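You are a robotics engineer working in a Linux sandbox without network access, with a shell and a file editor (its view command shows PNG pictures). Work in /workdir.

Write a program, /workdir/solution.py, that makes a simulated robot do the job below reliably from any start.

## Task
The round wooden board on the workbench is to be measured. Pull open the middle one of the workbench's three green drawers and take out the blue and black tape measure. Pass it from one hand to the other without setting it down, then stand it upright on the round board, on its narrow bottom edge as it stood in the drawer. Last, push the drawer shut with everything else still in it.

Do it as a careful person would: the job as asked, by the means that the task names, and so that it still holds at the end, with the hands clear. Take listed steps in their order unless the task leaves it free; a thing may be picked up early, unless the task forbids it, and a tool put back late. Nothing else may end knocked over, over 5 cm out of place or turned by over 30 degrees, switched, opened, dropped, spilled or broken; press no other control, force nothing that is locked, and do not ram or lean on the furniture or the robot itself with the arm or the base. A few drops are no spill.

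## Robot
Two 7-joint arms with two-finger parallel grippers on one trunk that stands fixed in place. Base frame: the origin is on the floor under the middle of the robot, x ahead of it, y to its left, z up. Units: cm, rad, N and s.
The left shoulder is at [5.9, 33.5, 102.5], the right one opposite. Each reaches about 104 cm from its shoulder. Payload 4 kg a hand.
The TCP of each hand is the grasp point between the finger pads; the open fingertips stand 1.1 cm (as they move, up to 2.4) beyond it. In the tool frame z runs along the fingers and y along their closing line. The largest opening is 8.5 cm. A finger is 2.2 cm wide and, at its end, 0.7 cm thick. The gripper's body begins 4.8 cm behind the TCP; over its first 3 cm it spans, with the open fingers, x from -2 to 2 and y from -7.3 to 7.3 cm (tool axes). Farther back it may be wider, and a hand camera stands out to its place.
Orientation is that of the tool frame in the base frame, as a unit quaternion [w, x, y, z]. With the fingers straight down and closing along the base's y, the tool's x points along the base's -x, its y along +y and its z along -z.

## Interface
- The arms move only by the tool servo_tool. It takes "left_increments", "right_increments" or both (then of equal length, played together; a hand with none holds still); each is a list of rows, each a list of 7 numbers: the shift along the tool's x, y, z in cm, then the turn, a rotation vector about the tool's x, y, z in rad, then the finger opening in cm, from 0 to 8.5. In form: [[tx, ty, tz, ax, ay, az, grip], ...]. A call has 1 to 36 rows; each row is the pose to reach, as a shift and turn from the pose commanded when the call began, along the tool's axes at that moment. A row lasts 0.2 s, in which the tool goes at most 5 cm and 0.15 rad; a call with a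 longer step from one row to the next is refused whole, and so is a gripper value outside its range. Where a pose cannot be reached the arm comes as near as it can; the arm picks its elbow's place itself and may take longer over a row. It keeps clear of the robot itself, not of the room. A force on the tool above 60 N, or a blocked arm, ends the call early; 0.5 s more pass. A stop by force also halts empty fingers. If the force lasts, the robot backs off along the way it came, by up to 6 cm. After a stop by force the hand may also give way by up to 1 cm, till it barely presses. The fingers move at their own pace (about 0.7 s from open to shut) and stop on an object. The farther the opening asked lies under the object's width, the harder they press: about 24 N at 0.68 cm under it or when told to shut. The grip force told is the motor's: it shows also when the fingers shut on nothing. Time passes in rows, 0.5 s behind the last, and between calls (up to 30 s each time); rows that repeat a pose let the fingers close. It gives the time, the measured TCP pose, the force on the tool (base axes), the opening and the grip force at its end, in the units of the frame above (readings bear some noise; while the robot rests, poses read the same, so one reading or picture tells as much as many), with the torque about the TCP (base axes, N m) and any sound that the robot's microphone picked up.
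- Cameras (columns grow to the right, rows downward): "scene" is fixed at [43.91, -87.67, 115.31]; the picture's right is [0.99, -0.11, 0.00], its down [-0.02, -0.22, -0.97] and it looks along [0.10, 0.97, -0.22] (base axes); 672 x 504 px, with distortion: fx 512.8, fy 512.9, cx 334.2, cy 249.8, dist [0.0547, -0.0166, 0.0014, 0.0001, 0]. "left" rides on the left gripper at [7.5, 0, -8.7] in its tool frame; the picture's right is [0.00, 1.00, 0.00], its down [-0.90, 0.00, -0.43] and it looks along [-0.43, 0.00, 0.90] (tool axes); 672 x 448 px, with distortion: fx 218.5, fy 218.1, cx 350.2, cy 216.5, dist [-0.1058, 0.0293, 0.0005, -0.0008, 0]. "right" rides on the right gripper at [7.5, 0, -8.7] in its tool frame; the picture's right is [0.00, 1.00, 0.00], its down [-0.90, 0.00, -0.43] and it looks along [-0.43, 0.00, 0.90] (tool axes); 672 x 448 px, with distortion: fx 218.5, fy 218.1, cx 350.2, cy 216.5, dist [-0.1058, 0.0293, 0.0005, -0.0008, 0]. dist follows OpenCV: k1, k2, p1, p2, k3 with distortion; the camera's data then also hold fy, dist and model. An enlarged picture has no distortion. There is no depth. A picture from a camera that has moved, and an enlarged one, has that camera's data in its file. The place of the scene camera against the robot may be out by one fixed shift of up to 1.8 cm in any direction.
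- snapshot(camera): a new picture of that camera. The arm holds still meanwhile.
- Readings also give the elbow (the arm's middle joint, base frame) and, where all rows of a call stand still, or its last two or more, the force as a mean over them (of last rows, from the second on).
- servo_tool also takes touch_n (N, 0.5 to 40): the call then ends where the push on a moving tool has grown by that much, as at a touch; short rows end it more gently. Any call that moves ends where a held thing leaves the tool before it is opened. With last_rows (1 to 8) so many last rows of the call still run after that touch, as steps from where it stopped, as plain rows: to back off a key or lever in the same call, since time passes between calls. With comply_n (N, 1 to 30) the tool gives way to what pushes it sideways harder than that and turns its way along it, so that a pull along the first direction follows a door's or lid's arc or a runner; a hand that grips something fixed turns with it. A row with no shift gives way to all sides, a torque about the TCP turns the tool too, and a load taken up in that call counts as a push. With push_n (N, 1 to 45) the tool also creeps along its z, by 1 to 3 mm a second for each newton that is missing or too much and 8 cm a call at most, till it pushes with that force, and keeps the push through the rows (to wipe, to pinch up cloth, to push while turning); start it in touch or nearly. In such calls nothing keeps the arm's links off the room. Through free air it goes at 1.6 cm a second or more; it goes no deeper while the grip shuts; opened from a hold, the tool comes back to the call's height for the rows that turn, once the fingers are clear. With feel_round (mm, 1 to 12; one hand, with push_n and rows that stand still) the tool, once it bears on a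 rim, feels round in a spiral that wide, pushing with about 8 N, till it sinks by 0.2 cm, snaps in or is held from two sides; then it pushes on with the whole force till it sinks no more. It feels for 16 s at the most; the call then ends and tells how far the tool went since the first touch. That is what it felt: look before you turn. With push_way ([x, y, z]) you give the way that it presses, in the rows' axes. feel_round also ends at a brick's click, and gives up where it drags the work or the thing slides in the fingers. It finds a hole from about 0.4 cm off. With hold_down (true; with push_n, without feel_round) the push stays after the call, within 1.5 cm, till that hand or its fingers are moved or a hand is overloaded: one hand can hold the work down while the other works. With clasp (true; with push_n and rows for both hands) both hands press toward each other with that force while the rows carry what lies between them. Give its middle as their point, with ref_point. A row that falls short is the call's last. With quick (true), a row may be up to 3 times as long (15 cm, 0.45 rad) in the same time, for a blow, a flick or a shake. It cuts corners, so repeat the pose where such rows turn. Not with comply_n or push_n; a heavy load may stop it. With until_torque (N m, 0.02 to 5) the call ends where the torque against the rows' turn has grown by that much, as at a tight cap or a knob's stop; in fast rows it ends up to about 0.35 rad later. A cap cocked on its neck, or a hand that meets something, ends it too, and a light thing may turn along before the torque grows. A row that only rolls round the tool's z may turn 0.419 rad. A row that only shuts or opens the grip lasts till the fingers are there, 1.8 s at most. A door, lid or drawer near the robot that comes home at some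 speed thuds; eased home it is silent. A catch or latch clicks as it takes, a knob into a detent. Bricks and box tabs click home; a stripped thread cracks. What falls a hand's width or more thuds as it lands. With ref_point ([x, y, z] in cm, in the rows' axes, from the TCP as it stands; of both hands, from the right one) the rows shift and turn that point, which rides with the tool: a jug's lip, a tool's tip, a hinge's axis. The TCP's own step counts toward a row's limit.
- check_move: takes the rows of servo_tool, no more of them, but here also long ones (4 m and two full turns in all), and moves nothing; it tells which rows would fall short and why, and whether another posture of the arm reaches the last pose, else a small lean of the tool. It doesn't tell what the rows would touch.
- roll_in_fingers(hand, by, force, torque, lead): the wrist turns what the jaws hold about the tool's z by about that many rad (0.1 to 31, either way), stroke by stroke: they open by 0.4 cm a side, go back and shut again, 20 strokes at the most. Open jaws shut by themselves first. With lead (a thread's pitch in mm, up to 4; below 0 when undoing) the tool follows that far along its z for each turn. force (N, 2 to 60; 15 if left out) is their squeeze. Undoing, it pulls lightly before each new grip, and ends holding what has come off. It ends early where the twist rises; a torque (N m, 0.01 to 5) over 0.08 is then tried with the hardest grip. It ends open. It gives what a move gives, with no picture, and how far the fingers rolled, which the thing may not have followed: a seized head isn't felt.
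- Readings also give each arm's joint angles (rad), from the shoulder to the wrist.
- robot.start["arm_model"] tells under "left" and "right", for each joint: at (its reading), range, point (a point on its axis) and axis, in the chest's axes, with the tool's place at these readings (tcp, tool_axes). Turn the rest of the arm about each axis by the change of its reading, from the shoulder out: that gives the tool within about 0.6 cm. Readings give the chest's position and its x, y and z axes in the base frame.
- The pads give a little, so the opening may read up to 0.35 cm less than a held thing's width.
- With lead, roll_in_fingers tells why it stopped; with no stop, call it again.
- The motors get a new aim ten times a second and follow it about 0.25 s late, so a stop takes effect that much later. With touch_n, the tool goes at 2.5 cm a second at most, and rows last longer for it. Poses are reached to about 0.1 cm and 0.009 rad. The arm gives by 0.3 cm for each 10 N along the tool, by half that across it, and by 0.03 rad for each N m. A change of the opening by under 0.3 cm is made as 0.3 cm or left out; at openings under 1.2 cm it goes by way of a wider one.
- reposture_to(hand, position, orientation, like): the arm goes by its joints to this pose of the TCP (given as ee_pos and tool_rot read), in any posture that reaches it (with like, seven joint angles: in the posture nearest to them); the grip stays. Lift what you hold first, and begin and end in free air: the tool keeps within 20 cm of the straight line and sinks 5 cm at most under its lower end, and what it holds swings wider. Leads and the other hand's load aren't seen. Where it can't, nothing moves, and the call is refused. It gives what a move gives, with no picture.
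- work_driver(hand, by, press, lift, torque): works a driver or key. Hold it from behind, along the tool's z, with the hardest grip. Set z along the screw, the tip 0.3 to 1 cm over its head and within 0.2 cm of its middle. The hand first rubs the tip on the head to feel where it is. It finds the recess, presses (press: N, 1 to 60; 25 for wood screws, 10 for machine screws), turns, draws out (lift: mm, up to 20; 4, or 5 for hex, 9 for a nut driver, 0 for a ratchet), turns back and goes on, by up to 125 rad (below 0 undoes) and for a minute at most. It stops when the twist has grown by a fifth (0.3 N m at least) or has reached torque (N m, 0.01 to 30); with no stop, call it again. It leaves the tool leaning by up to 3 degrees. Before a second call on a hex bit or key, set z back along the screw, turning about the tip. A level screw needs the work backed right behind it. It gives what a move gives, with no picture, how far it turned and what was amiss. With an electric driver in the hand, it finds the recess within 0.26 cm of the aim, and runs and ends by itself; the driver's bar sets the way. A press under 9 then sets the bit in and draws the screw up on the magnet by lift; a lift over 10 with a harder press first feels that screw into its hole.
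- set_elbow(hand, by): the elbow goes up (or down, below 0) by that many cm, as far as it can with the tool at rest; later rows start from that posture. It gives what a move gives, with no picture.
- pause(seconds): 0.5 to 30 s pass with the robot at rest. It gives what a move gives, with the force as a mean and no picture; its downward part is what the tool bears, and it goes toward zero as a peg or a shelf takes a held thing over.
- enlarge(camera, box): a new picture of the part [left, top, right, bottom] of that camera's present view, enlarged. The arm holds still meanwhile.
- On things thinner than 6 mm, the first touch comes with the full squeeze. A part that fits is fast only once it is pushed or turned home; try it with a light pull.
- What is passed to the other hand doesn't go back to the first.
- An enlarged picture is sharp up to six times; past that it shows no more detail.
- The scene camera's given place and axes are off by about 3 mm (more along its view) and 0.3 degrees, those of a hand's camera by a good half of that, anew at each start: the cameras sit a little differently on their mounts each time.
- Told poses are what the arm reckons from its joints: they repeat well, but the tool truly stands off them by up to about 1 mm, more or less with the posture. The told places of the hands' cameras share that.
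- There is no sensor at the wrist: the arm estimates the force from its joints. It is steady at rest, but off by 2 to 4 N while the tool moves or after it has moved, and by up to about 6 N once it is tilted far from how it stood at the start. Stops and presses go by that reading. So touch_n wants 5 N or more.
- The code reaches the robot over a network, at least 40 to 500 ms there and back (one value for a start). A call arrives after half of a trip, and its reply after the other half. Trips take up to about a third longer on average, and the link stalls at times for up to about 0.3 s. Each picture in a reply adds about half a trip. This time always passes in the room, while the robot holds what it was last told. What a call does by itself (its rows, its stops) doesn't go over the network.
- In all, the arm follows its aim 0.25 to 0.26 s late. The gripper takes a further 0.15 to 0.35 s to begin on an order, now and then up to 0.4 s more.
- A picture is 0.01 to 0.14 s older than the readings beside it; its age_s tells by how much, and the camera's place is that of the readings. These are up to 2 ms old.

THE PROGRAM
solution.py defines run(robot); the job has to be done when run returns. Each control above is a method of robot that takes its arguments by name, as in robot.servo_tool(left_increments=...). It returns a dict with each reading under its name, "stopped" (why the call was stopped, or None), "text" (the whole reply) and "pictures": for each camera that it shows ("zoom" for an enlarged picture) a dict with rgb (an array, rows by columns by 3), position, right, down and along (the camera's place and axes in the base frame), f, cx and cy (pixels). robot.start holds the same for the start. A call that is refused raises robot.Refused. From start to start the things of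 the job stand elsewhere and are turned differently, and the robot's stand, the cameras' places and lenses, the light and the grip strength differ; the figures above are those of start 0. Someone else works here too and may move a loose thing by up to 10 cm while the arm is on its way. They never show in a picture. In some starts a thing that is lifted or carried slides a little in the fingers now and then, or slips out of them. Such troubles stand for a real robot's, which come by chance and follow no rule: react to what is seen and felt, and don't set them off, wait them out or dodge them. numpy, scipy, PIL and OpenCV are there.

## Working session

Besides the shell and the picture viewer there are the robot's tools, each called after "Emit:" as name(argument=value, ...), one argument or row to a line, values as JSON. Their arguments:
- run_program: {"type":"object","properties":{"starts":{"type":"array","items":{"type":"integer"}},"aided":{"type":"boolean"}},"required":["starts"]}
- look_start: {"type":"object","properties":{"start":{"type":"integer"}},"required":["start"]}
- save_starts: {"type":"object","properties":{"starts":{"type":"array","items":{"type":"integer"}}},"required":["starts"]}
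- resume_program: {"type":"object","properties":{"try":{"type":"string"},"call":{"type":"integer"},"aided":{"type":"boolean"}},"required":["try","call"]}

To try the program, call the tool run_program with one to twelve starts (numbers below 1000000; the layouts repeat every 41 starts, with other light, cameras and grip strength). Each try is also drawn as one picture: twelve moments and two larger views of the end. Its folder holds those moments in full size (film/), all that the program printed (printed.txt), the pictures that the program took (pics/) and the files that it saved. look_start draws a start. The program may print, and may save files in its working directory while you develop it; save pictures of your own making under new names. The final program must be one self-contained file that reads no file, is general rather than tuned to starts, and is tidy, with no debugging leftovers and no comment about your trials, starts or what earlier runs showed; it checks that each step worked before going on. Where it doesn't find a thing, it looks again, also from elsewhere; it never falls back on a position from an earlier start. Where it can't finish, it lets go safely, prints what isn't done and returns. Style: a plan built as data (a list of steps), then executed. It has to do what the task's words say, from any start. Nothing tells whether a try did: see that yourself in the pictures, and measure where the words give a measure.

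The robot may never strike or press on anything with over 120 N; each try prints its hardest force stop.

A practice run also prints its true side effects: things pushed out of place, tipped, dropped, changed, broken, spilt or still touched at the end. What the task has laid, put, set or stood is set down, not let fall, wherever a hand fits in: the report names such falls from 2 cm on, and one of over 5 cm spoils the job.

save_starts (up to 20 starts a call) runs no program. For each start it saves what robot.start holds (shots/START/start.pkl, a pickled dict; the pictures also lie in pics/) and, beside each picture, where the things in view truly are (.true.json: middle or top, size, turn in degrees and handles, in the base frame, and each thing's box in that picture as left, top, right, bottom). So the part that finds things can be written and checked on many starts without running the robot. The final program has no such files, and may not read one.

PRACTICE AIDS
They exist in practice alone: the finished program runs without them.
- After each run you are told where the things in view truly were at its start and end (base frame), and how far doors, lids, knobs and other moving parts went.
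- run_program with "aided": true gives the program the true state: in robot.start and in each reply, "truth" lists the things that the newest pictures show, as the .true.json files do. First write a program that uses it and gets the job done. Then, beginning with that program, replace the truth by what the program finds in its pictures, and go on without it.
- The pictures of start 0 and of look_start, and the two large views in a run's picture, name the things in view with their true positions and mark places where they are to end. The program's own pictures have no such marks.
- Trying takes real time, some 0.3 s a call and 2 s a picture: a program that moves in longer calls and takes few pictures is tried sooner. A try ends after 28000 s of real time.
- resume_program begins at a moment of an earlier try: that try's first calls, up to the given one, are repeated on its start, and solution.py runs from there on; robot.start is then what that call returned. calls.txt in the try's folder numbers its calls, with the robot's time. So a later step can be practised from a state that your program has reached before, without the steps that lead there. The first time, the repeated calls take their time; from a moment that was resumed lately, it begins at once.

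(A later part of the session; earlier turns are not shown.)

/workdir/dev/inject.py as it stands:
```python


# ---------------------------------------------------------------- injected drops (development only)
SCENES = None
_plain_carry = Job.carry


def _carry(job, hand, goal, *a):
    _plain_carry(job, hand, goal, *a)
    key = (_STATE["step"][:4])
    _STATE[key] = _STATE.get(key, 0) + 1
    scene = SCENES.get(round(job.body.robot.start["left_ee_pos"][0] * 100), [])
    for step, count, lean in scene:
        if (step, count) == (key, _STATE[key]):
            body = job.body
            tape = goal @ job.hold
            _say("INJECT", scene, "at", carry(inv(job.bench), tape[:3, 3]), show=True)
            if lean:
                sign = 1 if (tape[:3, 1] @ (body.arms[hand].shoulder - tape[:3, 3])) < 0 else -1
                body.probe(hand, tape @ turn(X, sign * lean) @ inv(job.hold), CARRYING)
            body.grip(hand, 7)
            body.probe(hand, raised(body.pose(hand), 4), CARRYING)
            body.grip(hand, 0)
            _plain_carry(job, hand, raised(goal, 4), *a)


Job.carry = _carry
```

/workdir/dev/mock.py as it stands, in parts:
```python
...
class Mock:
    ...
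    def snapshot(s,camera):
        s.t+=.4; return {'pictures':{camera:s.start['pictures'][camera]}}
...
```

```bash
cd /workdir; for s in 3 13 6 17; do echo "--- $s"; sed -n '/INJECT/,$p' runs/018_start$s/log.txt | grep -v "^    \|==" | cut -c1-150; done; echo; sed -n '/INJECT/,$p' runs/018_start3/log.txt | grep "^    " | head -30 | sed 's/q=.*//'; for s in 1 5 9 2; do echo "--- $s"; grep "see_tape\|INJ" runs/018_start$s/log.txt | cut -c1-120; done
```

```text
--- 3
[41 113s] INJECT [('stan', 1, 0)] at [ 28.39 -21.    94.4 ]
[51 134s] see_board True 0.4 [ 84.01 -10.59  87.  ] err [ 0.09 -0.21]
[51 134s] see_tape [ 49.84 -22.86  88.4 ] 32 up=1 err [-0.13  0.01 -0.1 ] yaw 0 tilt 0/1
[54 143s] see_tape [ 49.6  -22.87  88.4 ] 33 up=1 err [ 0.09 -0.11 -0.1 ] yaw 1 tilt 0/1
[63 161s] see_board True 0.15 [ 84.01 -10.59  87.  ] 
[65 163s] see_board True 0.04 [ 84.41 -10.59  87.  ] 
[65 163s] see_hold moved [-0.08  0.61 -0.87]  prior 
[67 170s] serv right stopped in row 17 (right hand): the force on the tool changed by as much as was asked; the commanded pose now lies on the row's l
[72 177s] see_board True 0.4 [ 84.01 -10.59  87.  ] 
[72 177s] see_tape [55.22 -8.39 90.4 ] 15 up=1 
[82 216s] serv left stopped in row 14 (left hand): the force on the tool changed by as much as was asked; the commanded pose now lies on the row's lin
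--- 13
[27 73s] INJECT [('pass', 1, 0)] at [10. 24. 93.]
[38 95s] see_board True 0.4 [ 63.75 -75.86  87.  ] 
[38 95s] see_tape [38.02 24.93 88.4 ] -54 up=1 
--- 6
[41 97s] INJECT [('stan', 2, 50)] at [28.4 -6.2 94.4]
[51 116s] see_board True 0.4 [88.12 -3.95 87.  ] 
[51 116s] see_tape NONE
[54 123s] see_board False 0.4 [88.12 -3.95 87.  ] err [0.98 0.15]
[54 123s] see_tape NONE
[57 128s] see_board False 0.4 [88.12 -3.95 87.  ] err [0.98 0.15]
[57 128s] see_tape NONE
[60 132s] see_board False 0.4 [88.12 -3.95 87.  ] err [0.98 0.15]
[60 132s] see_tape NONE
[62 135s] see_board True 0.4 [87.72 -3.55 87.  ] 
[62 135s] see_tape [65.68 -8.72 88.4 ] -92 up=1 
--- 17
[39 98s] INJECT [('stan', 1, 50)] at [ 15.15 -19.45  94.4 ]
[49 118s] see_board True 0.4 [88.74 -2.77 87.  ] err [0.76 0.27]
[49 118s] see_tape [ 46.83 -27.78  86.6 ] 131 up=0 err [-0.06 -0.    0.21] yaw -76 tilt 90/90

    42 serv r p=[ 78.48 -23.49  93.78] w=8.52,7.04 G=0.1 F=[-0.9  0.2  0.7] 
    43 serv r p=[ 78.52 -23.66  97.77] w=8.52,7.04 G=0.0 F=[0.5 0.  1.4] 
    44 serv r p=[ 78.52 -23.65  97.78] w=8.52,0.0 G=30.1 F=[ 0.3 -0.1  1.9] 
    45 serv r p=[ 78.52 -23.41  97.8 ] w=8.52,0.0 G=30.0 F=[ 1.9 -1.9  1.1] 
    46 serv r p=[ 78.52 -23.42  97.8 ] w=8.52,0.0 G=29.8 F=[ 1.7 -1.8  1.1] 
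    47 serv r p=[ 78.52 -23.42  97.8 ] w=8.52,0.0 G=29.9 F=[ 1.9 -1.8  1. ] 
    48 repo r p=[ 66.84 -12.2   99.66] w=8.52,0.0 G=30.1 F=[ 3.3 -0.7  1. ] 
    49 repo r p=[ 65.03 -23.42 105.55] w=8.52,0.0 G=30.4 F=[ 0.4  1.9 -0.3] 
    50 serv r p=[ 65.02 -23.4  105.54] w=8.52,8.52 G=0.1 F=[ 0.4  1.8 -0.1] 
    52 serv r p=[ 77.8  -25.31  98.89] w=8.52,8.52 G=0.0 F=[ 0.1 -0.6  1.2] 
    53 serv r p=[ 77.84 -25.46  98.  ] w=8.52,8.52 G=0.0 F=[-0.5  2.2  2.6] 
    55 serv r p=[ 77.6  -25.43  97.91] w=8.52,5.0 G=0.0 F=[1.3 1.4 1.5] 
    56 serv r p=[ 77.6  -25.46  93.89] w=8.52,5.0 G=0.1 F=[1.4 0.2 3.4] 
    57 serv r p=[ 77.62 -25.44  90.  ] w=8.52,5.0 G=0.0 F=[0.7 1.1 2.8] 
    58 serv r p=[ 77.62 -25.43  89.99] w=8.52,3.2 G=40.7 F=[0.8 1.3 1.5] 
    59 serv r p=[ 77.59 -25.44  98.  ] w=8.52,3.2 G=40.6 F=[-0.6  0.  -1.8] 
    60 serv r p=[ 77.75 -25.43  98.9 ] w=8.52,3.2 G=40.4 F=[ 0.5  1.4 -2.7] 
    61 serv r p=[ 77.77 -25.4   98.92] w=8.52,3.2 G=40.2 F=[ 0.2  0.8 -3.1] 
    62 serv r p=[ 73.05 -17.3   96.03] w=8.52,3.2 G=40.0 F=[ 2.8  1.1 -2.1] 
    64 serv r p=[ 83.22 -10.74  95.86] w=8.52,3.2 G=40.3 F=[ 0.2  0.2 -0.5] 
    66 serv r p=[ 83.23 -10.85  93.37] w=8.52,3.2 G=40.1 F=[-1.5  0.4 -0.7] 
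    67 serv r p=[ 83.2  -10.82  92.05] w=8.52,3.2 G=39.7 F=[-0.2 -0.6  2.4] 
    68 serv r p=[ 83.21 -10.81  92.08] w=8.52,3.2 G=40.3 F=[0.8 1.4 1.7] 
    69 serv r p=[ 83.21 -10.81  92.07] w=8.52,6.04 G=0.1 F=[-0.3  1.4  1.4] 
    70 serv r p=[ 80.43 -11.62  97.37] w=8.52,6.04 G=0.1 F=[2.  2.2 0.9] 
    71 serv r p=[ 77.67 -12.49 108.53] w=8.52,8.52 G=0.1 F=[0.3 0.8 1.2] 
    73 serv r p=[ 35.03 -57.98 109.98] w=8.52,8.52 G=0.1 F=[ 2.3 -0.4  0.9] 
    74 repo l p=[45.29 21.16 96.54] w=8.52,8.52 G=0.0 F=[-0.6 -0.1 -0.7] 
    75 repo l p=[26.04 -1.84 85.75] w=8.52,8.52 G=0.1 F=[1.3 0.3 0.4] 
    76 serv l p=[26.11 -1.94 76.7 ] w=3.43,8.52 G=0.1 F=[0.6 0.2 0.3] 
--- 1
[15 39s] see_tape [14.5  10.12 72.  ] 58 up=1 err [-0.07  0.05 -0.1 ] yaw -1 tilt 0/1
[19 54s] see_tape [14.34 10.2  72.  ] 60 up=1 err [-0.06 -0.13 -0.1 ] yaw 1 tilt 0/1
[24 68s] INJECT [('take', 1, 0)] at [-12.89  10.32  80.  ]
[35 87s] see_tape [13.85 11.88 72.  ] 52 up=1 err [ 0.34  0.05 -0.1 ] yaw 1 tilt 0/1
[39 103s] see_tape [14.13 12.05 72.  ] 51 up=1 err [ 0.04  0.17 -0.1 ] yaw -0 tilt 0/1
[67 165s] see_tape [37.69 10.25 88.4 ] -89 up=1 err [ 0.16 -0.17 -0.1 ] yaw 4 tilt 0/1
[70 174s] see_tape [37.5   9.64 88.4 ] -94 up=1 
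[88 211s] see_tape [ 44.46 -12.11  90.4 ] -115 up=1 err [-0.38  0.11 -0.1 ] yaw -0 tilt 0/1
--- 5
[15 38s] see_tape [11.64 12.22 72.  ] 162 up=1 err [-0.14 -0.05 -0.1 ] yaw 2 tilt 0/1
[19 52s] see_tape [12.03 12.42 72.  ] 159 up=1 err [ 0.16  0.28 -0.1 ] yaw -1 tilt 0/1
[25 67s] INJECT [('take', 2, 0)] at [-18.    12.58  92.93]
[34 84s] see_tape [11.58 11.79 72.  ] 159 up=1 err [ 0.06 -0.43 -0.1 ] yaw 1 tilt 0/1
[37 95s] see_tape [11.84 12.3  72.  ] 158 up=1 err [ 0.11  0.13 -0.1 ] yaw -0 tilt 0/1
[68 160s] see_tape [ 59.68 -13.45  90.4 ] -150 up=1 err [ 0.36 -0.01 -0.1 ] yaw -0 tilt 0/1
--- 9
[15 40s] see_tape [13.04  8.7  72.  ] -175 up=1 err [-0.1  -0.06 -0.1 ] yaw 2 tilt 0/1
[19 55s] see_tape [13.38  8.65 72.  ] -178 up=1 err [ 0.24 -0.13 -0.1 ] yaw -1 tilt 0/1
[24 68s] INJECT [('take', 1, 30)] at [-16.27   8.79  80.  ]
[35 93s] see_tape [16.1   8.83 72.  ] 163 up=1 err [-0.18 -0.2  -0.1 ] yaw -1 tilt 0/1
[38 104s] see_tape [16.42  8.77 72.  ] 163 up=1 err [ 0.14 -0.16 -0.1 ] yaw -1 tilt 0/1
[68 169s] see_tape [ 61.65 -14.28  90.4 ] -154 up=1 err [-0.07  0.31 -0.1 ] yaw -0 tilt 0/1
--- 2
[15 40s] see_tape [12.45  8.89 72.  ] -0 up=1 err [ 0.24  0.39 -0.1 ] yaw 2 tilt 0/1
[19 56s] see_tape [12.78  9.19 72.  ] -2 up=1 
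[36 100s] see_tape [33.04 10.36 88.4 ] 93 up=1 
[39 110s] see_tape [33.18 10.46 88.4 ] 92 up=1 
[51 136s] see_tape NONE
[53 146s] see_tape [28.2  11.18 86.6 ] 37 up=0 err [ 0.39  0.   -0.21] yaw -61 tilt 90/90
[58 162s] see_tape [28.18 11.44 86.6 ] 99 up=0 
[63 175s] see_tape [28.46 11.44 86.6 ] 99 up=0 
[68 189s] INJECT [('pass', 1, 50)] at [ 6.16 11.41 94.6 ]
[83 224s] see_tape [30.34 11.71 88.4 ] -155 up=1 
[86 235s] see_tape [30.51 11.69 88.4 ] -155 up=1 
[115 305s] see_tape [ 64.29 -14.68  90.4 ] -167 up=1 err [-0.17 -0.06 -0.1 ] yaw -2 tilt 0/1
```

View /workdir/runs/018_start3/film.png

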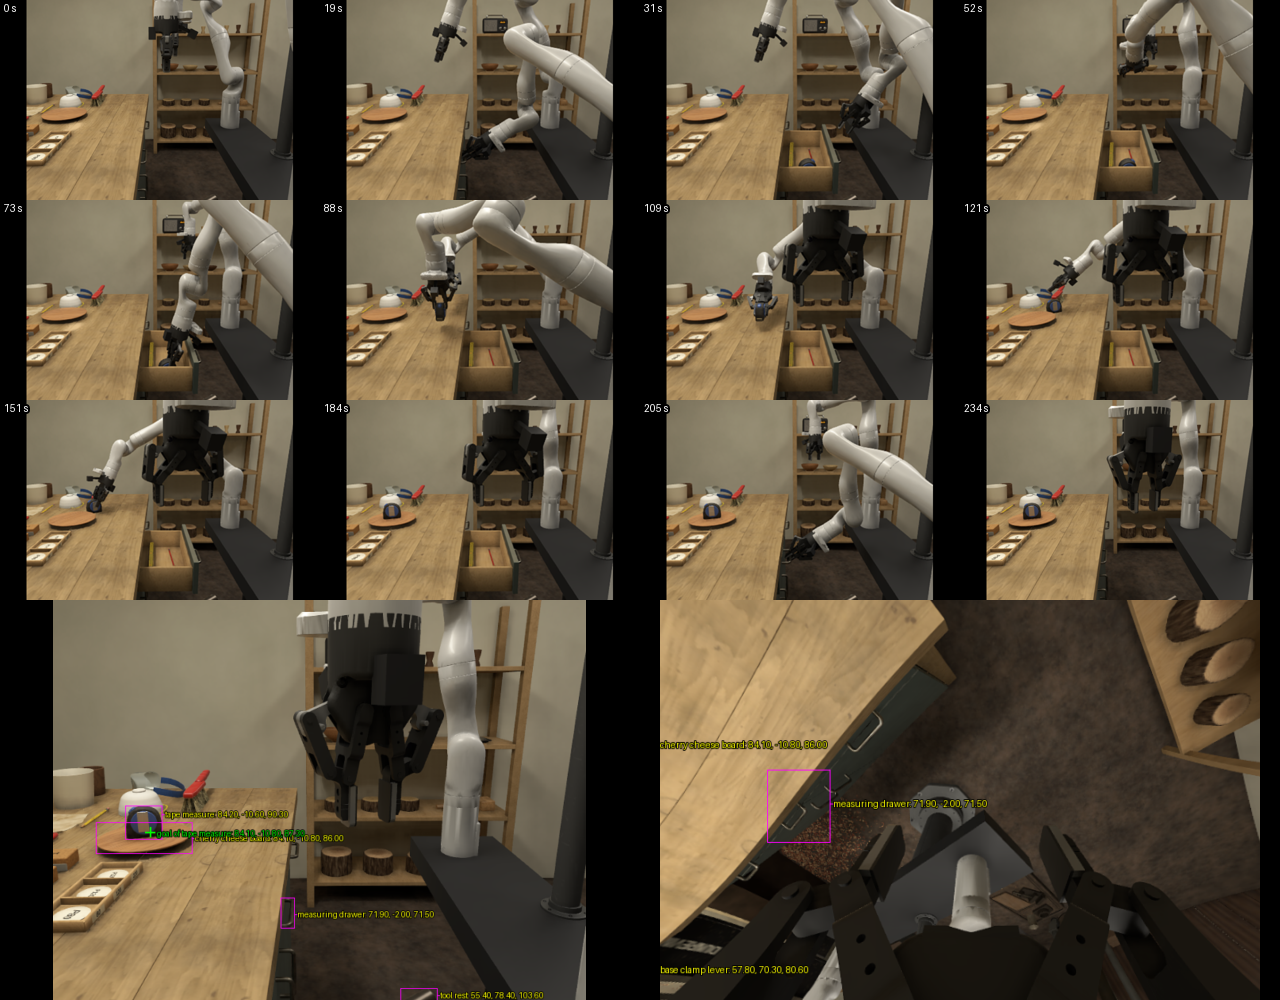

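```bash
cd /workdir; sed -n 38,45p runs/018_start3/calls.txt; sed -n '/== stand/,/INJECT/p' runs/018_start3/log.txt | sed 's/q=.*//'; grep see_board runs/018_start3/log.txt | head -2; cat > solution.py <<'E'
def run(robot):
    for cam in ('scene','right'):
        r=robot.snapshot(camera=cam); print(r.get('t'),[(t['name'],t['centre'],t.get('yaw')) for t in r.get('truth',[]) if 'board' in t['name'] or 'tape' in t['name']])
E
```

```text
38 103.7 s servo_tool
39 107.9 s servo_tool
40 109.4 s servo_tool
41 113.1 s servo_tool
42 115.3 s servo_tool
43 116.5 s servo_tool
44 118.9 s servo_tool
45 119.9 s servo_tool
[38 104s] == stand it on the round board
    39 serv l p=[ 41.73  46.61 110.32] w=8.52,3.2 G=0.0 F=[-0.7 -0.2  0.1] 
    40 serv r p=[61.29 -3.2  92.08] w=8.52,3.2 G=40.5 F=[ 0.7 -0.5  4. ] 
    41 serv r p=[ 78.48 -23.42  93.8 ] w=8.52,3.2 G=40.6 F=[ 0.1  0.3 -2.5] 
[41 113s] INJECT [('stan', 1, 0)] at [ 28.39 -21.    94.4 ]
[46 121s] == stand it on the round board
    47 serv r p=[ 78.52 -23.42  97.8 ] w=8.52,0.0 G=29.9 F=[ 1.9 -1.8  1. ] 
    48 repo r p=[ 66.84 -12.2   99.66] w=8.52,0.0 G=30.1 F=[ 3.3 -0.7  1. ] 
    49 repo r p=[ 65.03 -23.42 105.55] w=8.52,0.0 G=30.4 F=[ 0.4  1.9 -0.3] 
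    50 serv r p=[ 65.02 -23.4  105.54] w=8.52,8.52 G=0.1 F=[ 0.4  1.8 -0.1] 
[51 134s] see_board True 0.4 [ 84.01 -10.59  87.  ] err [ 0.09 -0.21]
[51 134s] see_tape [ 49.84 -22.86  88.4 ] 32 up=1 err [-0.13  0.01 -0.1 ] yaw 0 tilt 0/1
    52 serv r p=[ 77.8  -25.31  98.89] w=8.52,8.52 G=0.0 F=[ 0.1 -0.6  1.2] 
    53 serv r p=[ 77.84 -25.46  98.  ] w=8.52,8.52 G=0.0 F=[-0.5  2.2  2.6] 
[54 143s] see_tape [ 49.6  -22.87  88.4 ] 33 up=1 err [ 0.09 -0.11 -0.1 ] yaw 1 tilt 0/1
    55 serv r p=[ 77.6  -25.43  97.91] w=8.52,5.0 G=0.0 F=[1.3 1.4 1.5] 
    56 serv r p=[ 77.6  -25.46  93.89] w=8.52,5.0 G=0.1 F=[1.4 0.2 3.4] 
    57 serv r p=[ 77.62 -25.44  90.  ] w=8.52,5.0 G=0.0 F=[0.7 1.1 2.8] 
    58 serv r p=[ 77.62 -25.43  89.99] w=8.52,3.2 G=40.7 F=[0.8 1.3 1.5] 
    59 serv r p=[ 77.59 -25.44  98.  ] w=8.52,3.2 G=40.6 F=[-0.6  0.  -1.8] 
    60 serv r p=[ 77.75 -25.43  98.9 ] w=8.52,3.2 G=40.4 F=[ 0.5  1.4 -2.7] 
    61 serv r p=[ 77.77 -25.4   98.92] w=8.52,3.2 G=40.2 F=[ 0.2  0.8 -3.1] 
    62 serv r p=[ 73.05 -17.3   96.03] w=8.52,3.2 G=40.0 F=[ 2.8  1.1 -2.1] 
[63 161s] see_board True 0.15 [ 84.01 -10.59  87.  ] 
    64 serv r p=[ 83.22 -10.74  95.86] w=8.52,3.2 G=40.3 F=[ 0.2  0.2 -0.5] 
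[65 163s] see_board True 0.04 [ 84.41 -10.59  87.  ] 
[65 163s] see_hold moved [-0.08  0.61 -0.87]  prior 
    66 serv r p=[ 83.23 -10.85  93.37] w=8.52,3.2 G=40.1 F=[-1.5  0.4 -0.7] 
    67 serv r p=[ 83.2  -10.82  92.05] w=8.52,3.2 G=39.7 F=[-0.2 -0.6  2.4] 
[67 170s] serv right stopped in row 17 (right hand): the force on the tool changed by as much as was asked; the commanded pose now lies on the row's line, as far along as the tool got
    68 serv r p=[ 83.21 -10.81  92.08] w=8.52,3.2 G=40.3 F=[0.8 1.4 1.7] 
    69 serv r p=[ 83.21 -10.81  92.07] w=8.52,6.04 G=0.1 F=[-0.3  1.4  1.4] 
    70 serv r p=[ 80.43 -11.62  97.37] w=8.52,6.04 G=0.1 F=[2.  2.2 0.9] 
    71 serv r p=[ 77.67 -12.49 108.53] w=8.52,8.52 G=0.1 F=[0.3 0.8 1.2] 
[72 177s] see_board True 0.4 [ 84.01 -10.59  87.  ] 
[72 177s] see_tape [55.22 -8.39 90.4 ] 15 up=1 
[72 177s] == move the hands away
    73 serv r p=[ 35.03 -57.98 109.98] w=8.52,8.52 G=0.1 F=[ 2.3 -0.4  0.9] 
[73 184s] == push the drawer shut
    74 repo l p=[45.29 21.16 96.54] w=8.52,8.52 G=0.0 F=[-0.6 -0.1 -0.7] 
    75 repo l p=[26.04 -1.84 85.75] w=8.52,8.52 G=0.1 F=[1.3 0.3 0.4] 
    76 serv l p=[26.11 -1.94 76.7 ] w=3.43,8.52 G=0.1 F=[0.6 0.2 0.3] 
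    77 serv l p=[28.57 -1.91 72.89] w=3.43,8.52 G=0.2 F=[-0.6 -1.1  1.2] 
    78 serv l p=[28.61 -1.9  72.94] w=0.95,8.52 G=41.0 F=[ 2.  -0.9  0.8] 
    79 serv l p=[42.33 -1.88 72.76] w=0.95,8.52 G=41.0 F=[-7.1  2.2  1.2] 
    80 serv l p=[49.17 -1.89 72.72] w=0.95,8.52 G=40.9 F=[-7.2  2.3  3. ] 
    81 serv l p=[51.15 -1.89 72.72] w=0.95,8.52 G=41.6 F=[-11.9   3.    4. ] 
    82 serv l p=[51.16 -1.9  72.71] w=0.95,8.52 G=40.4 F=[-2.2 -3.5  1. ] 
[82 216s] serv left stopped in row 14 (left hand): the force on the tool changed by as much as was asked; the commanded pose now lies on the row's line, as far along as the tool got
    83 serv l p=[51.2  -1.83 72.81] w=3.2,8.52 G=0.1 F=[-0.4 -0.4  0.9] 
    84 serv l p=[47.47 -1.63 75.38] w=3.2,8.52 G=0.0 F=[ 0.1 -0.8  0.6] 
    85 serv l p=[40.49 -1.86 84.45] w=3.2,8.52 G=0.1 F=[1.  0.  0.6] 
[85 222s] == clear the hands
    86 repo l p=[ 46.08 -16.67  92.49] w=3.2,8.52 G=0.2 F=[0.3 0.6 0.7] 
    87 repo l p=[ 50.21   2.34 104.57] w=3.2,8.52 G=0.2 F=[ 1.2 -1.2 -0.9] 
    88 repo l p=[ 41.69  46.58 110.03] w=3.2,8.52 G=0.0 F=[ 1.2 -1.4 -0.6] 
[3 7s] see_board True 0.5 [ 90.39 -17.8   87.  ] err [ 0.01 -0.1 ]
[51 134s] see_board True 0.4 [ 84.01 -10.59  87.  ] err [ 0.09 -0.21]
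```

Emit:
resume_program(
  try="018_start3",
  call=41,
  aided=true,
)

```text
start 3: the program ran to its end; ended at 114 s after 2 calls; force stops 0; side effects: tape is still touched; picture: runs/019_start3/film.png
truly, at the start (base frame, cm): measuring drawer middle [71.9, -2.0, 71.5], slid to 0.0 (shut 0.0, open 32.0); cherry cheese board middle [90.4, -17.9, 86.0], turned 5.0 degrees
truly, at the end (base frame, cm): measuring drawer middle [49.4, -2.0, 71.5], slid to 22.54 (shut 0.0, open 32.0); tape measure middle [79.5, -23.1, 94.4], turned 26.0 degrees; cherry cheese board middle [90.4, -17.9, 86.0], turned 5.0 degrees; hand brush middle [81.5, -48.9, 88.9], turned 92.0 degrees; dust mask middle [95.0, -38.0, 88.2], turned 90.0 degrees; lathe parts drawer middle [71.9, -39.2, 71.5], slid to 0.0 (shut 0.0, open 32.0); pencil middle [104.5, -31.0, 85.4], turned 93.0 degrees; sanding disc middle [83.5, 7.8, 85.6], turned -82.0 degrees; sanding block middle [98.2, 1.9, 86.4], turned -174.0 degrees; paint brush middle [106.5, -7.0, 85.7], turned 94.0 degrees; rest clamp lever middle [58.3, 72.2, 95.0], turned to 0.0 degrees (shut 0.0, open 70.0); tool rest middle [55.4, 78.4, 103.6], turned to -0.0 degrees (shut -30.0, open 10.0); cotton rag middle [115.4, -26.5, 85.1], its own corners [[124.7, -34.5, 85.1], [123.4, -18.1, 85.2], [107.1, -19.1, 85.6], [108.2, -35.3, 85.1]], 100% lying open; safety goggles middle [96.0, -56.0, 88.7], turned 100.0 degrees; sanding disc middle [83.5, 15.0, 85.6], turned -91.0 degrees; disc tray middle [83.5, 15.0, 85.9], turned 90.0 degrees
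truly, parts that move: measuring drawer slides from 0 (shut) to 320 (open) mm: 0 at the start, 0 to 225.4 on the way, 225.4 at the end; abrasives drawer slides from 0 (shut) to 320 (open) mm: 0 at the start, 0 to 0 on the way, 0 at the end; finishes cupboard door turns from 0 (shut) to 105 (open) degrees: 0 at the start, 0 to 0 on the way, 0 at the end; lathe parts drawer slides from 0 (shut) to 320 (open) mm: 0 at the start, 0 to 0 on the way, 0 at the end; rest clamp lever turns from 0 (shut) to 70 (open) degrees: 0 at the start, 0 to 0 on the way, 0 at the end; tool rest turns from -30 (shut) to 10 (open) degrees: -0 at the start, -0 to -0 on the way, -0 at the end
None [('tape measure', [79.5, -23.1, 94.4], 26.0), ('cherry cheese board', [90.4, -17.9, 86.0], 5.0)]
None [('tape measure', [79.5, -23.1, 94.4], 26.0), ('cherry cheese board', [90.4, -17.9, 86.0], 5.0)]
```

```bash
cd /workdir; ls; ls dev; wc -l dev/*.py; cat dev/build.sh dev/dev.sh dev/inj.sh dev/all.sh; cat dev/a_head.py
```

```text
dev
m.png
mont.py
pics
prog.py
runs
shots
solution.py
start0
summ.py
t.py
t2.py
t3.py
t4.py
t5.py
a_head.py
all.sh
b_shapes.py
base.py
bot.py
build.sh
c_vision.py
d_body.py
dev.sh
e1.py
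e2.py
e_job.py
inj.sh
inject.py
kin.py
mock.py
off.py
tapes.json
trailer.py
viz.py
  192 dev/a_head.py
   80 dev/b_shapes.py
   36 dev/base.py
   35 dev/bot.py
  324 dev/c_vision.py
  201 dev/d_body.py
   74 dev/e1.py
   22 dev/e2.py
  643 dev/e_job.py
   27 dev/inject.py
   19 dev/kin.py
   71 dev/mock.py
   33 dev/off.py
  115 dev/trailer.py
   37 dev/viz.py
 1909 total
#!/bin/bash
cd /workdir; cat dev/a_head.py dev/b_shapes.py dev/c_vision.py $(ls dev/d_body.py dev/e_job.py 2>/dev/null) > prog.py
cd /workdir; bash dev/build.sh; cat prog.py dev/trailer.py > solution.py
# usage: bash dev/inj.sh '{start:[(step,count,lean)]}'
cd /workdir; bash dev/dev.sh; python3 - "$1" <<'P'
import sys,pickle
sc=eval(sys.argv[1]); m={round(pickle.load(open(f'shots/{i}/start.pkl','rb'))['left_ee_pos'][0]*100):v for i,v in sc.items()}
s=open('dev/inject.py').read().replace('SCENES = None',f'SCENES = {m}')
open('solution.py','a').write(s)
P
cd /workdir; bash dev/build.sh; (timeout 560 python3 dev/mock.py $(seq 0 2 40) > /tmp/m0.txt 2>&1 &  timeout 560 python3 dev/mock.py $(seq 1 2 40) > /tmp/m1.txt 2>&1; wait); sort -n /tmp/m0.txt /tmp/m1.txt > /tmp/m.txt
"""Take the tape measure from the middle drawer, pass it to the other hand, stand it on the round board, shut the drawer.

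Lengths are in cm. The bench frame has its origin on the floor under the shut middle drawer's handle, x into the
bench and y along it to the left. The tape frame has its origin in the middle of the reel, x toward the blade's hook,
y across the case and z up.
"""
from collections import namedtuple
from contextlib import suppress
from functools import lru_cache
from itertools import product

import cv2
import numpy as np
from scipy.ndimage import map_coordinates
from scipy.optimize import minimize
from scipy.spatial import ConvexHull
from scipy.spatial.distance import cdist
from scipy.spatial.transform import Rotation

HANDS = ("left", "right")
OTHER = {"left": "right", "right": "left"}
X, Y, Z = np.eye(3)


class Failed(Exception):
    """A step that could not be done."""


class Blocked(Failed):
    """There is no clear way for an arm."""


class Moved(Failed):
    """A thing is no longer where it was seen."""


# ---------------------------------------------------------------- poses (4 x 4 matrices)

def unit(v):
    v = np.asarray(v, float)
    return v / np.linalg.norm(v, axis=-1, keepdims=True)


def pose(position=(0, 0, 0), axes=None):
    T = np.eye(4)
    T[:3, 3] = position
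    if axes is not None:
        T[:3, :3] = axes
    return T


def turn(axis, degrees):
    return pose(axes=Rotation.from_rotvec(np.radians(degrees) * np.asarray(axis, float)).as_matrix())


def aimed(position, z, x):
    """The pose with this z axis and its x axis as near to the given one as it can be."""
    z = unit(z)
    x = unit(np.asarray(x, float) - z * np.dot(x, z))
    return pose(position, np.column_stack([x, np.cross(z, x), z]))


def flat(x, y, heading, z=0.0):
    return pose((x, y, z)) @ turn(Z, heading)


def heading_of(v):
    return float(np.degrees(np.arctan2(v[1], v[0])))


def inv(T):
    return np.linalg.inv(T)


def carry(T, points):
    return np.asarray(points, float) @ np.swapaxes(T[..., :3, :3], -1, -2) + (
        T[:3, 3] if T.ndim == 2 else T[..., None, :3, 3])


def backed(T, distance):
    return T @ pose((0, 0, -distance))


def raised(T, height):
    return pose((0, 0, height)) @ T


def as_row(T):
    """The shift and the rotation vector of one pose or of many."""
    return np.concatenate([T[..., :3, 3], Rotation.from_matrix(T[..., :3, :3]).as_rotvec()], -1)


def from_rows(rows):
    T = np.tile(np.eye(4), (len(rows), 1, 1))
    T[:, :3, 3], T[:, :3, :3] = rows[:, :3], Rotation.from_rotvec(rows[:, 3:]).as_matrix()
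    return T


def gap(A, B):
    """Distance and angle (rad) between two poses."""
    return np.linalg.norm(as_row(inv(A) @ B).reshape(2, 3), axis=1)


def level_distance(a, b):
    return np.linalg.norm(np.subtract(a, b)[..., :2], axis=-1)


def box_distance(points, boxes):
    """Signed distance of points (..., 3) to the nearest of the boxes, each given as (low corner, high corner)."""
    nearest = np.full(points.shape[:-1], np.inf)
    for low, high in boxes:
        d = np.maximum(np.subtract(low, points), points - high)
        nearest = np.minimum(nearest, np.linalg.norm(np.maximum(d, 0), axis=-1) + np.minimum(d.max(-1), 0))
    return nearest


# ---------------------------------------------------------------- the arms

ARM_BALLS = 11
HAND_BALLS = np.array([(0, 0, -10), (0, 4, -6), (0, -4, -6), (0, 3, -0.5), (0, -3, -0.5), (7, 0, -10.5), (5, 0, -15)])
BALL_RADII = np.array([5.2] * ARM_BALLS + [4.5, 3.5, 3.5, 3, 3, 3, 4.5])


class Arm:
    """The kinematics of one arm, worked out for many postures at once."""

    def __init__(self, start, hand):
        model = start["arm_model"][hand]
        chest = pose(start["chest position"], np.array(start["chest axes"]).T)
        self.low, self.high = np.array(model["range"]).T
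        self.points = carry(chest, model["point"])
        self.axes = unit(np.array(model["axis"]) @ chest[:3, :3].T)
        self.tool = chest @ aimed(model["tcp"], model["tool_axes"][2], model["tool_axes"][0])
        self.tool, self.points, self.axes = (a[0] for a in self.forward(-np.array([model["at"]])))
        self.signs = np.sign(self.axes.sum(1))
        self.shoulder = self.points[1]
        self.upper, self.fore = np.linalg.norm(self.points[[3, 5]] - self.points[[1, 3]], axis=1)
        self.hand = np.linalg.norm(self.tool[:3, 3] - self.points[5])

    def forward(self, q):
        """Tool poses, joint places and joint axes for the joint angles q (n, 7)."""
        T = np.tile(np.eye(4), (len(q), 1, 1))
        points, axes = np.empty((2, len(q), 7, 3))
        for i, (point, axis) in enumerate(zip(self.points, self.axes)):
            R = T[:, :3, :3]
            points[:, i], axes[:, i] = R @ point + T[:, :3, 3], R @ axis
            K = np.cross(np.eye(3), axis)
            angle = q[:, i, None, None]
            T[:, :3, :3] = R @ (np.eye(3) + np.sin(angle) * K + (1 - np.cos(angle)) * (K @ K))
            T[:, :3, 3] = points[:, i] - T[:, :3, :3] @ point
        return T @ self.tool, points, axes

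    def approach(self, q, goals, rounds):
        """Move each posture toward its goal pose with the least joint motion; also gives the miss that is left (m, rad)."""
        for left in range(rounds, -1, -1):
            T, points, axes = self.forward(q)
            D = goals[:, :3, :3] @ T[:, :3, :3].transpose(0, 2, 1)
            twist = np.column_stack([D[:, 2, 1] - D[:, 1, 2], D[:, 0, 2] - D[:, 2, 0], D[:, 1, 0] - D[:, 0, 1]]) / 2
            miss = np.hstack([(goals[:, :3, 3] - T[:, :3, 3]) / 100, twist])
            if not left:
                return q, np.linalg.norm(miss, axis=1)
            Jt = np.concatenate([np.cross(axes, T[:, None, :3, 3] - points) / 100, axes], 2)
            step = (Jt @ np.linalg.solve(Jt.transpose(0, 2, 1) @ Jt + 1e-4 * np.eye(6), miss[..., None]))[..., 0]
            q = q + step / np.maximum(1, np.abs(step).max(1, keepdims=True) / 0.5)

    def postures(self, goal, swivels=np.arange(-75, 76, 15)):
        """Postures that reach a pose with the elbow swung by these angles from its highest place, wrist either way."""
        line = goal[:3, 3] - goal[:3, 2] * self.hand - self.shoulder
        span = np.linalg.norm(line)
        if not abs(self.upper - self.fore) + 5 < span < self.upper + self.fore - 0.5:
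            return np.empty((0, 7))
        lift = np.arccos((self.upper ** 2 + span ** 2 - self.fore ** 2) / (2 * self.upper * span))
        bend = np.arccos((span ** 2 - self.upper ** 2 - self.fore ** 2) / (2 * self.upper * self.fore))
        base = Rotation.from_matrix(aimed((0, 0, 0), line, -Z)[:3, :3])
        upper = base * Rotation.from_euler("ZY", [(np.radians(s), -lift) for s in swivels])
        fore = upper * Rotation.from_euler("Y", bend)
        wrist = (fore.inv() * Rotation.from_matrix(goal[:3, :3] @ self.tool[:3, :3].T)).as_euler("ZYZ")
        arm = np.column_stack([upper.as_euler("ZYZ"), np.full(len(swivels), bend)])
        q = np.vstack([np.hstack([arm, wrist]), np.hstack([arm, wrist * (1, -1, 1) + (np.pi, 0, np.pi)])]) * self.signs
        q, miss = self.approach((q + np.pi) % (2 * np.pi) - np.pi, np.tile(goal, (len(q), 1, 1)), 4)
        return q[(miss < 2e-3) & (self.slack(q) > 0.05)]

    def slack(self, q):
        return np.minimum(q - self.low, self.high - q).min(-1)

    def balls(self, q):
        """The middles of balls that cover the arm and the hand."""
        T, points, _ = self.forward(q)
        shoulder, elbow, wrist, palm = points[:, 1], points[:, 3], points[:, 5], carry(T, [(0, 0, -17)])[:, 0]
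        links = [np.linspace(shoulder, elbow, 6, axis=1)[:, 2:], np.linspace(elbow, wrist, 6, axis=1)[:, 1:],
                 np.linspace(wrist, palm, 3, axis=1)[:, 1:]]
        return np.concatenate([*links, carry(T, HAND_BALLS)], 1)
```

```bash
cd /workdir; cat dev/d_body.py
```

```text
# ---------------------------------------------------------------- moving

FREE, CARRYING, CAREFUL, FEELING = 3.5, 2.0, 0.8, 0.2  # cm a row
WIDE_OPEN, MOST_ROWS = 8.5, 36
MARGIN = 0.15  # share of a comfortable distance that is kept from obstacles and from the joints' ends

Option = namedtuple("Option", "hand penalty poses detail", defaults=[None])
Route = namedtuple("Route", "cost option posture")


class Body:
    """The robot: its newest readings, its pictures, and moves that keep clear of the known obstacles."""

    def __init__(self, robot):
        self.robot, self.readings = robot, robot.start
        self.arms = {hand: Arm(robot.start, hand) for hand in HANDS}
        self.orders = dict.fromkeys(HANDS, WIDE_OPEN)
        self.aims = {hand: self.pose(hand) for hand in HANDS}
        self.obstacles = {"trunk": (np.eye(4), TRUNK)}
        self.wood = {}
        self.least_margin = MARGIN

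    def pose(self, hand):
        axes = Rotation.from_quat(np.roll(self.readings[hand + "_tool_rot"], -1)).as_matrix()
        return pose(self.readings[hand + "_ee_pos"], axes)

    def joints(self, hand):
        return np.array([self.readings[hand + "_joint angles"]], float)

    def opening(self, hand):
        return self.readings[hand + "_gripper_width"]

    def view(self, picture, camera):
        parts = [carry(self.pose(hand), part) for hand in HANDS
                 for part in fingers(round(self.opening(hand), 1)).parts + PALM.parts[:1]]
        return View(picture, camera, self.wood.get(camera)).hide(parts)

    def look(self, camera):
        return self.view(self.robot.snapshot(camera=camera)["pictures"][camera], camera)

    def look_closer(self, view, middle, radius):
        """An enlarged and newly exposed picture of a level circle; None if that is out of sight."""
        pixels = view.pixels(middle + np.insert(circle(radius, 24), 2, 0, axis=1))
        pixels = np.clip(pixels[np.isfinite(pixels[:, 0])], 0, view.clear.shape[::-1]).astype(int)
        if not len(pixels) or np.ptp(pixels, axis=0).min() < 60:
            return None
        box = [*pixels.min(0).tolist(), *pixels.max(0).tolist()]
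        return self.view(self.robot.enlarge(camera=view.camera, box=box)["pictures"]["zoom"], view.camera)

    def servo(self, hand, rows, **more):
        rows = [[*map(float, row), float(self.orders[hand])] for row in rows]
        self.readings = self.robot.servo_tool(**{hand + "_increments": rows}, **more)

    def grip(self, hand, opening):
        """Open or shut the fingers; gives the opening that they reach."""
        self.orders[hand] = opening
        self.servo(hand, np.zeros((4, 6)))
        return self.opening(hand)

    def probe(self, hand, goal, pace, **more):
        """Go straight toward a pose till something stops the hand; gives the distance that is left."""
        for _ in range(3):
            way = as_row(inv(self.aims[hand]) @ goal)
            count = int(max(np.linalg.norm(way[:3]) / pace, np.linalg.norm(way[3:]) / min(0.13, 0.06 * pace))) + 1
            self.servo(hand, np.outer(np.arange(1, count + 1)[:MOST_ROWS] / count, way), **more)
            self.aims[hand] = self.pose(hand)
            if self.readings["stopped"] or count <= MOST_ROWS:
                break
        left = gap(self.pose(hand), goal)[0]
        # Rows count from the commanded pose, and a loaded arm stays a little behind it.
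        if np.linalg.norm(self.readings[hand + "_force"]) > 6 and left < 1.2 and not self.readings["stopped"]:
            self.aims[hand] = goal
        return left

    def move(self, hand, goal, pace=FREE):
        if self.probe(hand, goal, pace) > 1.2 or gap(self.pose(hand), goal)[1] > 0.08:
            raise Failed(f"the {hand} hand did not get through: {self.readings['stopped'] or 'out of reach'}")

    def swing(self, hand, posture):
        """Go to a posture by the joints, in short stretches."""
        start = self.joints(hand)[0]
        for q in np.linspace(start, posture, int(np.abs(posture - start).max() / 1.3) + 2)[1:]:
            T = self.arms[hand].forward(q[None])[0][0]
            self.readings = self.robot.reposture_to(
                hand=hand, position=T[:3, 3].tolist(), like=q.tolist(),
                orientation=np.roll(Rotation.from_matrix(T[:3, :3]).as_quat(), 1).tolist())
            self.aims[hand] = self.pose(hand)
            if self.readings["stopped"] or np.abs(self.joints(hand) - q).max() > 0.4:
                raise Failed(f"the {hand} arm did not take the posture asked")

    def leaned_back(self, hand, T, degrees):
        """A tool pose with the wrist leaned toward the shoulder, which lengthens the reach."""
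        across = unit(np.cross(T[:3, 3] - self.arms[hand].shoulder, Z))
        return pose(T[:3, 3], (turn(across, degrees) @ T)[:3, :3])

    def clearance(self, hand, q, with_hand=False, with_other=True):
        """How far the arm in these postures is from the obstacles and from the other arm."""
        count = None if with_hand else ARM_BALLS
        balls = self.arms[hand].balls(q)[:, :count]
        room = [box_distance(carry(inv(frame), balls), boxes) for name, (frame, boxes) in self.obstacles.items()
                if with_hand or name != "drawer"]
        if with_other:
            others = self.arms[OTHER[hand]].balls(self.joints(OTHER[hand]))[0]
            room.append((cdist(balls.reshape(-1, 3), others) - BALL_RADII).min(1).reshape(len(q), -1) - 1)
        return (np.min(room, 0) - BALL_RADII[:count]).min(1)

    def strain(self, hand, q, **checks):
        """What postures cost for being near an obstacle, a joint's end or full stretch; infinite if too near."""
        arm = self.arms[hand]
        margins = np.array([self.clearance(hand, q, **checks) / 8, arm.slack(q) / 0.4, (np.abs(q[:, 3]) - 0.2) / 0.6])
        cost = (4 * ramp(margins, 1, 0) ** 2 + 15 * ramp(margins, MARGIN, 0)).sum(0)
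        cost += ramp(np.abs(q[:, 5]), 0.4, 0) + ramp(arm.forward(q)[1][:, 3, 2], 125, 90)
        return np.where(margins.min(0) > self.least_margin, cost, np.inf)

    def comfort(self, hand, goal):
        """The strain of the best posture for a pose, wherever the other arm may be."""
        q = self.arms[hand].postures(goal, (-50, -25, 0, 25, 50))
        return self.strain(hand, q, with_other=False).min() if len(q) else np.inf

    def trace(self, hand, q, starts, ends, **checks):
        """Follow straight ways as the servo would; gives the postures at their ends and the worst strain on each."""
        ways = as_row(inv(starts) @ ends)
        count = int(max(np.linalg.norm(ways[:, :3], axis=1).max() / 5, np.linalg.norm(ways[:, 3:], axis=1).max() / 0.2)) + 1
        q, worst = q.copy(), np.zeros(len(q))
        for share in np.arange(1, count + 1) / count:
            live = np.isfinite(worst)
            if live.any():
                q[live], miss = self.arms[hand].approach(q[live], starts[live] @ from_rows(share * ways[live]), 2)
                worst[live] = np.maximum(worst[live], np.where(miss < 5e-3, self.strain(hand, q[live], **checks), np.inf))
        return q, worst

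    def routes(self, hand, options, straight=False, with_other=True):
        """The ways to run through the options' poses, cheapest first; their first pose is in free air."""
        if not options:
            return []
        poses, now = np.array([option.poses for option in options]), self.joints(hand)
        owners = np.arange(len(options))
        q, cost = self.trace(hand, now.repeat(len(options), 0), np.array([self.pose(hand)] * len(options)), poses[:, 0],
                             with_hand=not straight, with_other=with_other)
        if not straight:
            found = [self.arms[hand].postures(first) for first in poses[:, 0]]
            postures = np.vstack(found)
            swings = [self.strain(hand, now + share * (postures - now), with_hand=True, with_other=with_other)
                      for share in np.linspace(0.05, 1, 20) if len(postures)]
            owners = np.append(owners, np.repeat(owners, [len(each) for each in found]))
            q, cost = np.vstack([q, postures]), np.append(cost, np.max(swings, 0) + 1 if swings else [])
        cost = 0.3 * cost + 0.2 * np.abs(q - now).max(1) + np.array([option.penalty for option in options])[owners]
        kept = np.flatnonzero(np.isfinite(cost))
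        ends, worst = q[kept], np.zeros(len(kept))
        for stretch in range(1, poses.shape[1]):
            if not len(kept):
                return []
            ends, strain = self.trace(hand, ends, *poses[owners[kept], stretch - 1:stretch + 1].swapaxes(0, 1),
                                      with_other=with_other)
            live = np.isfinite(strain)
            kept, ends, worst = kept[live], ends[live], np.maximum(worst, strain)[live]
        return sorted((Route(cost[k] + strain, options[owners[k]], q[k] if k >= len(options) else None)
                       for k, strain in zip(kept, worst)), key=lambda route: route.cost)

    def choose(self, options, straight=False):
        """The routes of both hands through the options, cheapest first."""
        routes = [route for hand in HANDS
                  for route in self.routes(hand, [option for option in options if option.hand == hand], straight)]
        if not routes:
            raise Blocked("no clear way for the arm")
        return sorted(routes, key=lambda route: route.cost)

    def begin(self, options):
        """Take a hand to the first pose of the option that suits it best; gives that option."""
        for skipped in (0, 3, 6):
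            _, option, posture = self.choose(options)[:skipped + 1][-1]
            with suppress(self.robot.Refused):
                if posture is None:
                    self.move(option.hand, option.poses[0])
                else:
                    self.swing(option.hand, posture)
                return option
        raise Blocked("the arm finds no way")

    def rise(self, hand):
        """Lift a hand straight up out of the drawer or off the bench."""
        for _ in range(4):
            if self.clearance(hand, self.joints(hand), with_hand=True, with_other=False)[0] > 1.5:
                return
            self.probe(hand, raised(self.pose(hand), 6), CARRYING)

    def make_way(self, hand, places):
        """Rest a hand high up on its own side, away from these places."""
        def crowding(point):
            return 8 * ramp(level_distance(places, point).min(), 45, 15)

        self.rise(hand)
        if self.pose(hand)[2, 3] > 100 and crowding(self.pose(hand)[:3, 3]) < 1:
            return
        shoulder = self.arms[hand].shoulder
        rests = [flat(*shoulder[:2], np.sign(shoulder[1]) * outward) @ aimed((38, 0, 110), -Z, camera_side)
                 for outward in range(-20, 101, 20) for camera_side in (X, Y, -X, -Y)]
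        self.orders[hand] = WIDE_OPEN
        self.begin([Option(hand, crowding(rest[:3, 3]), [rest]) for rest in rests])
```

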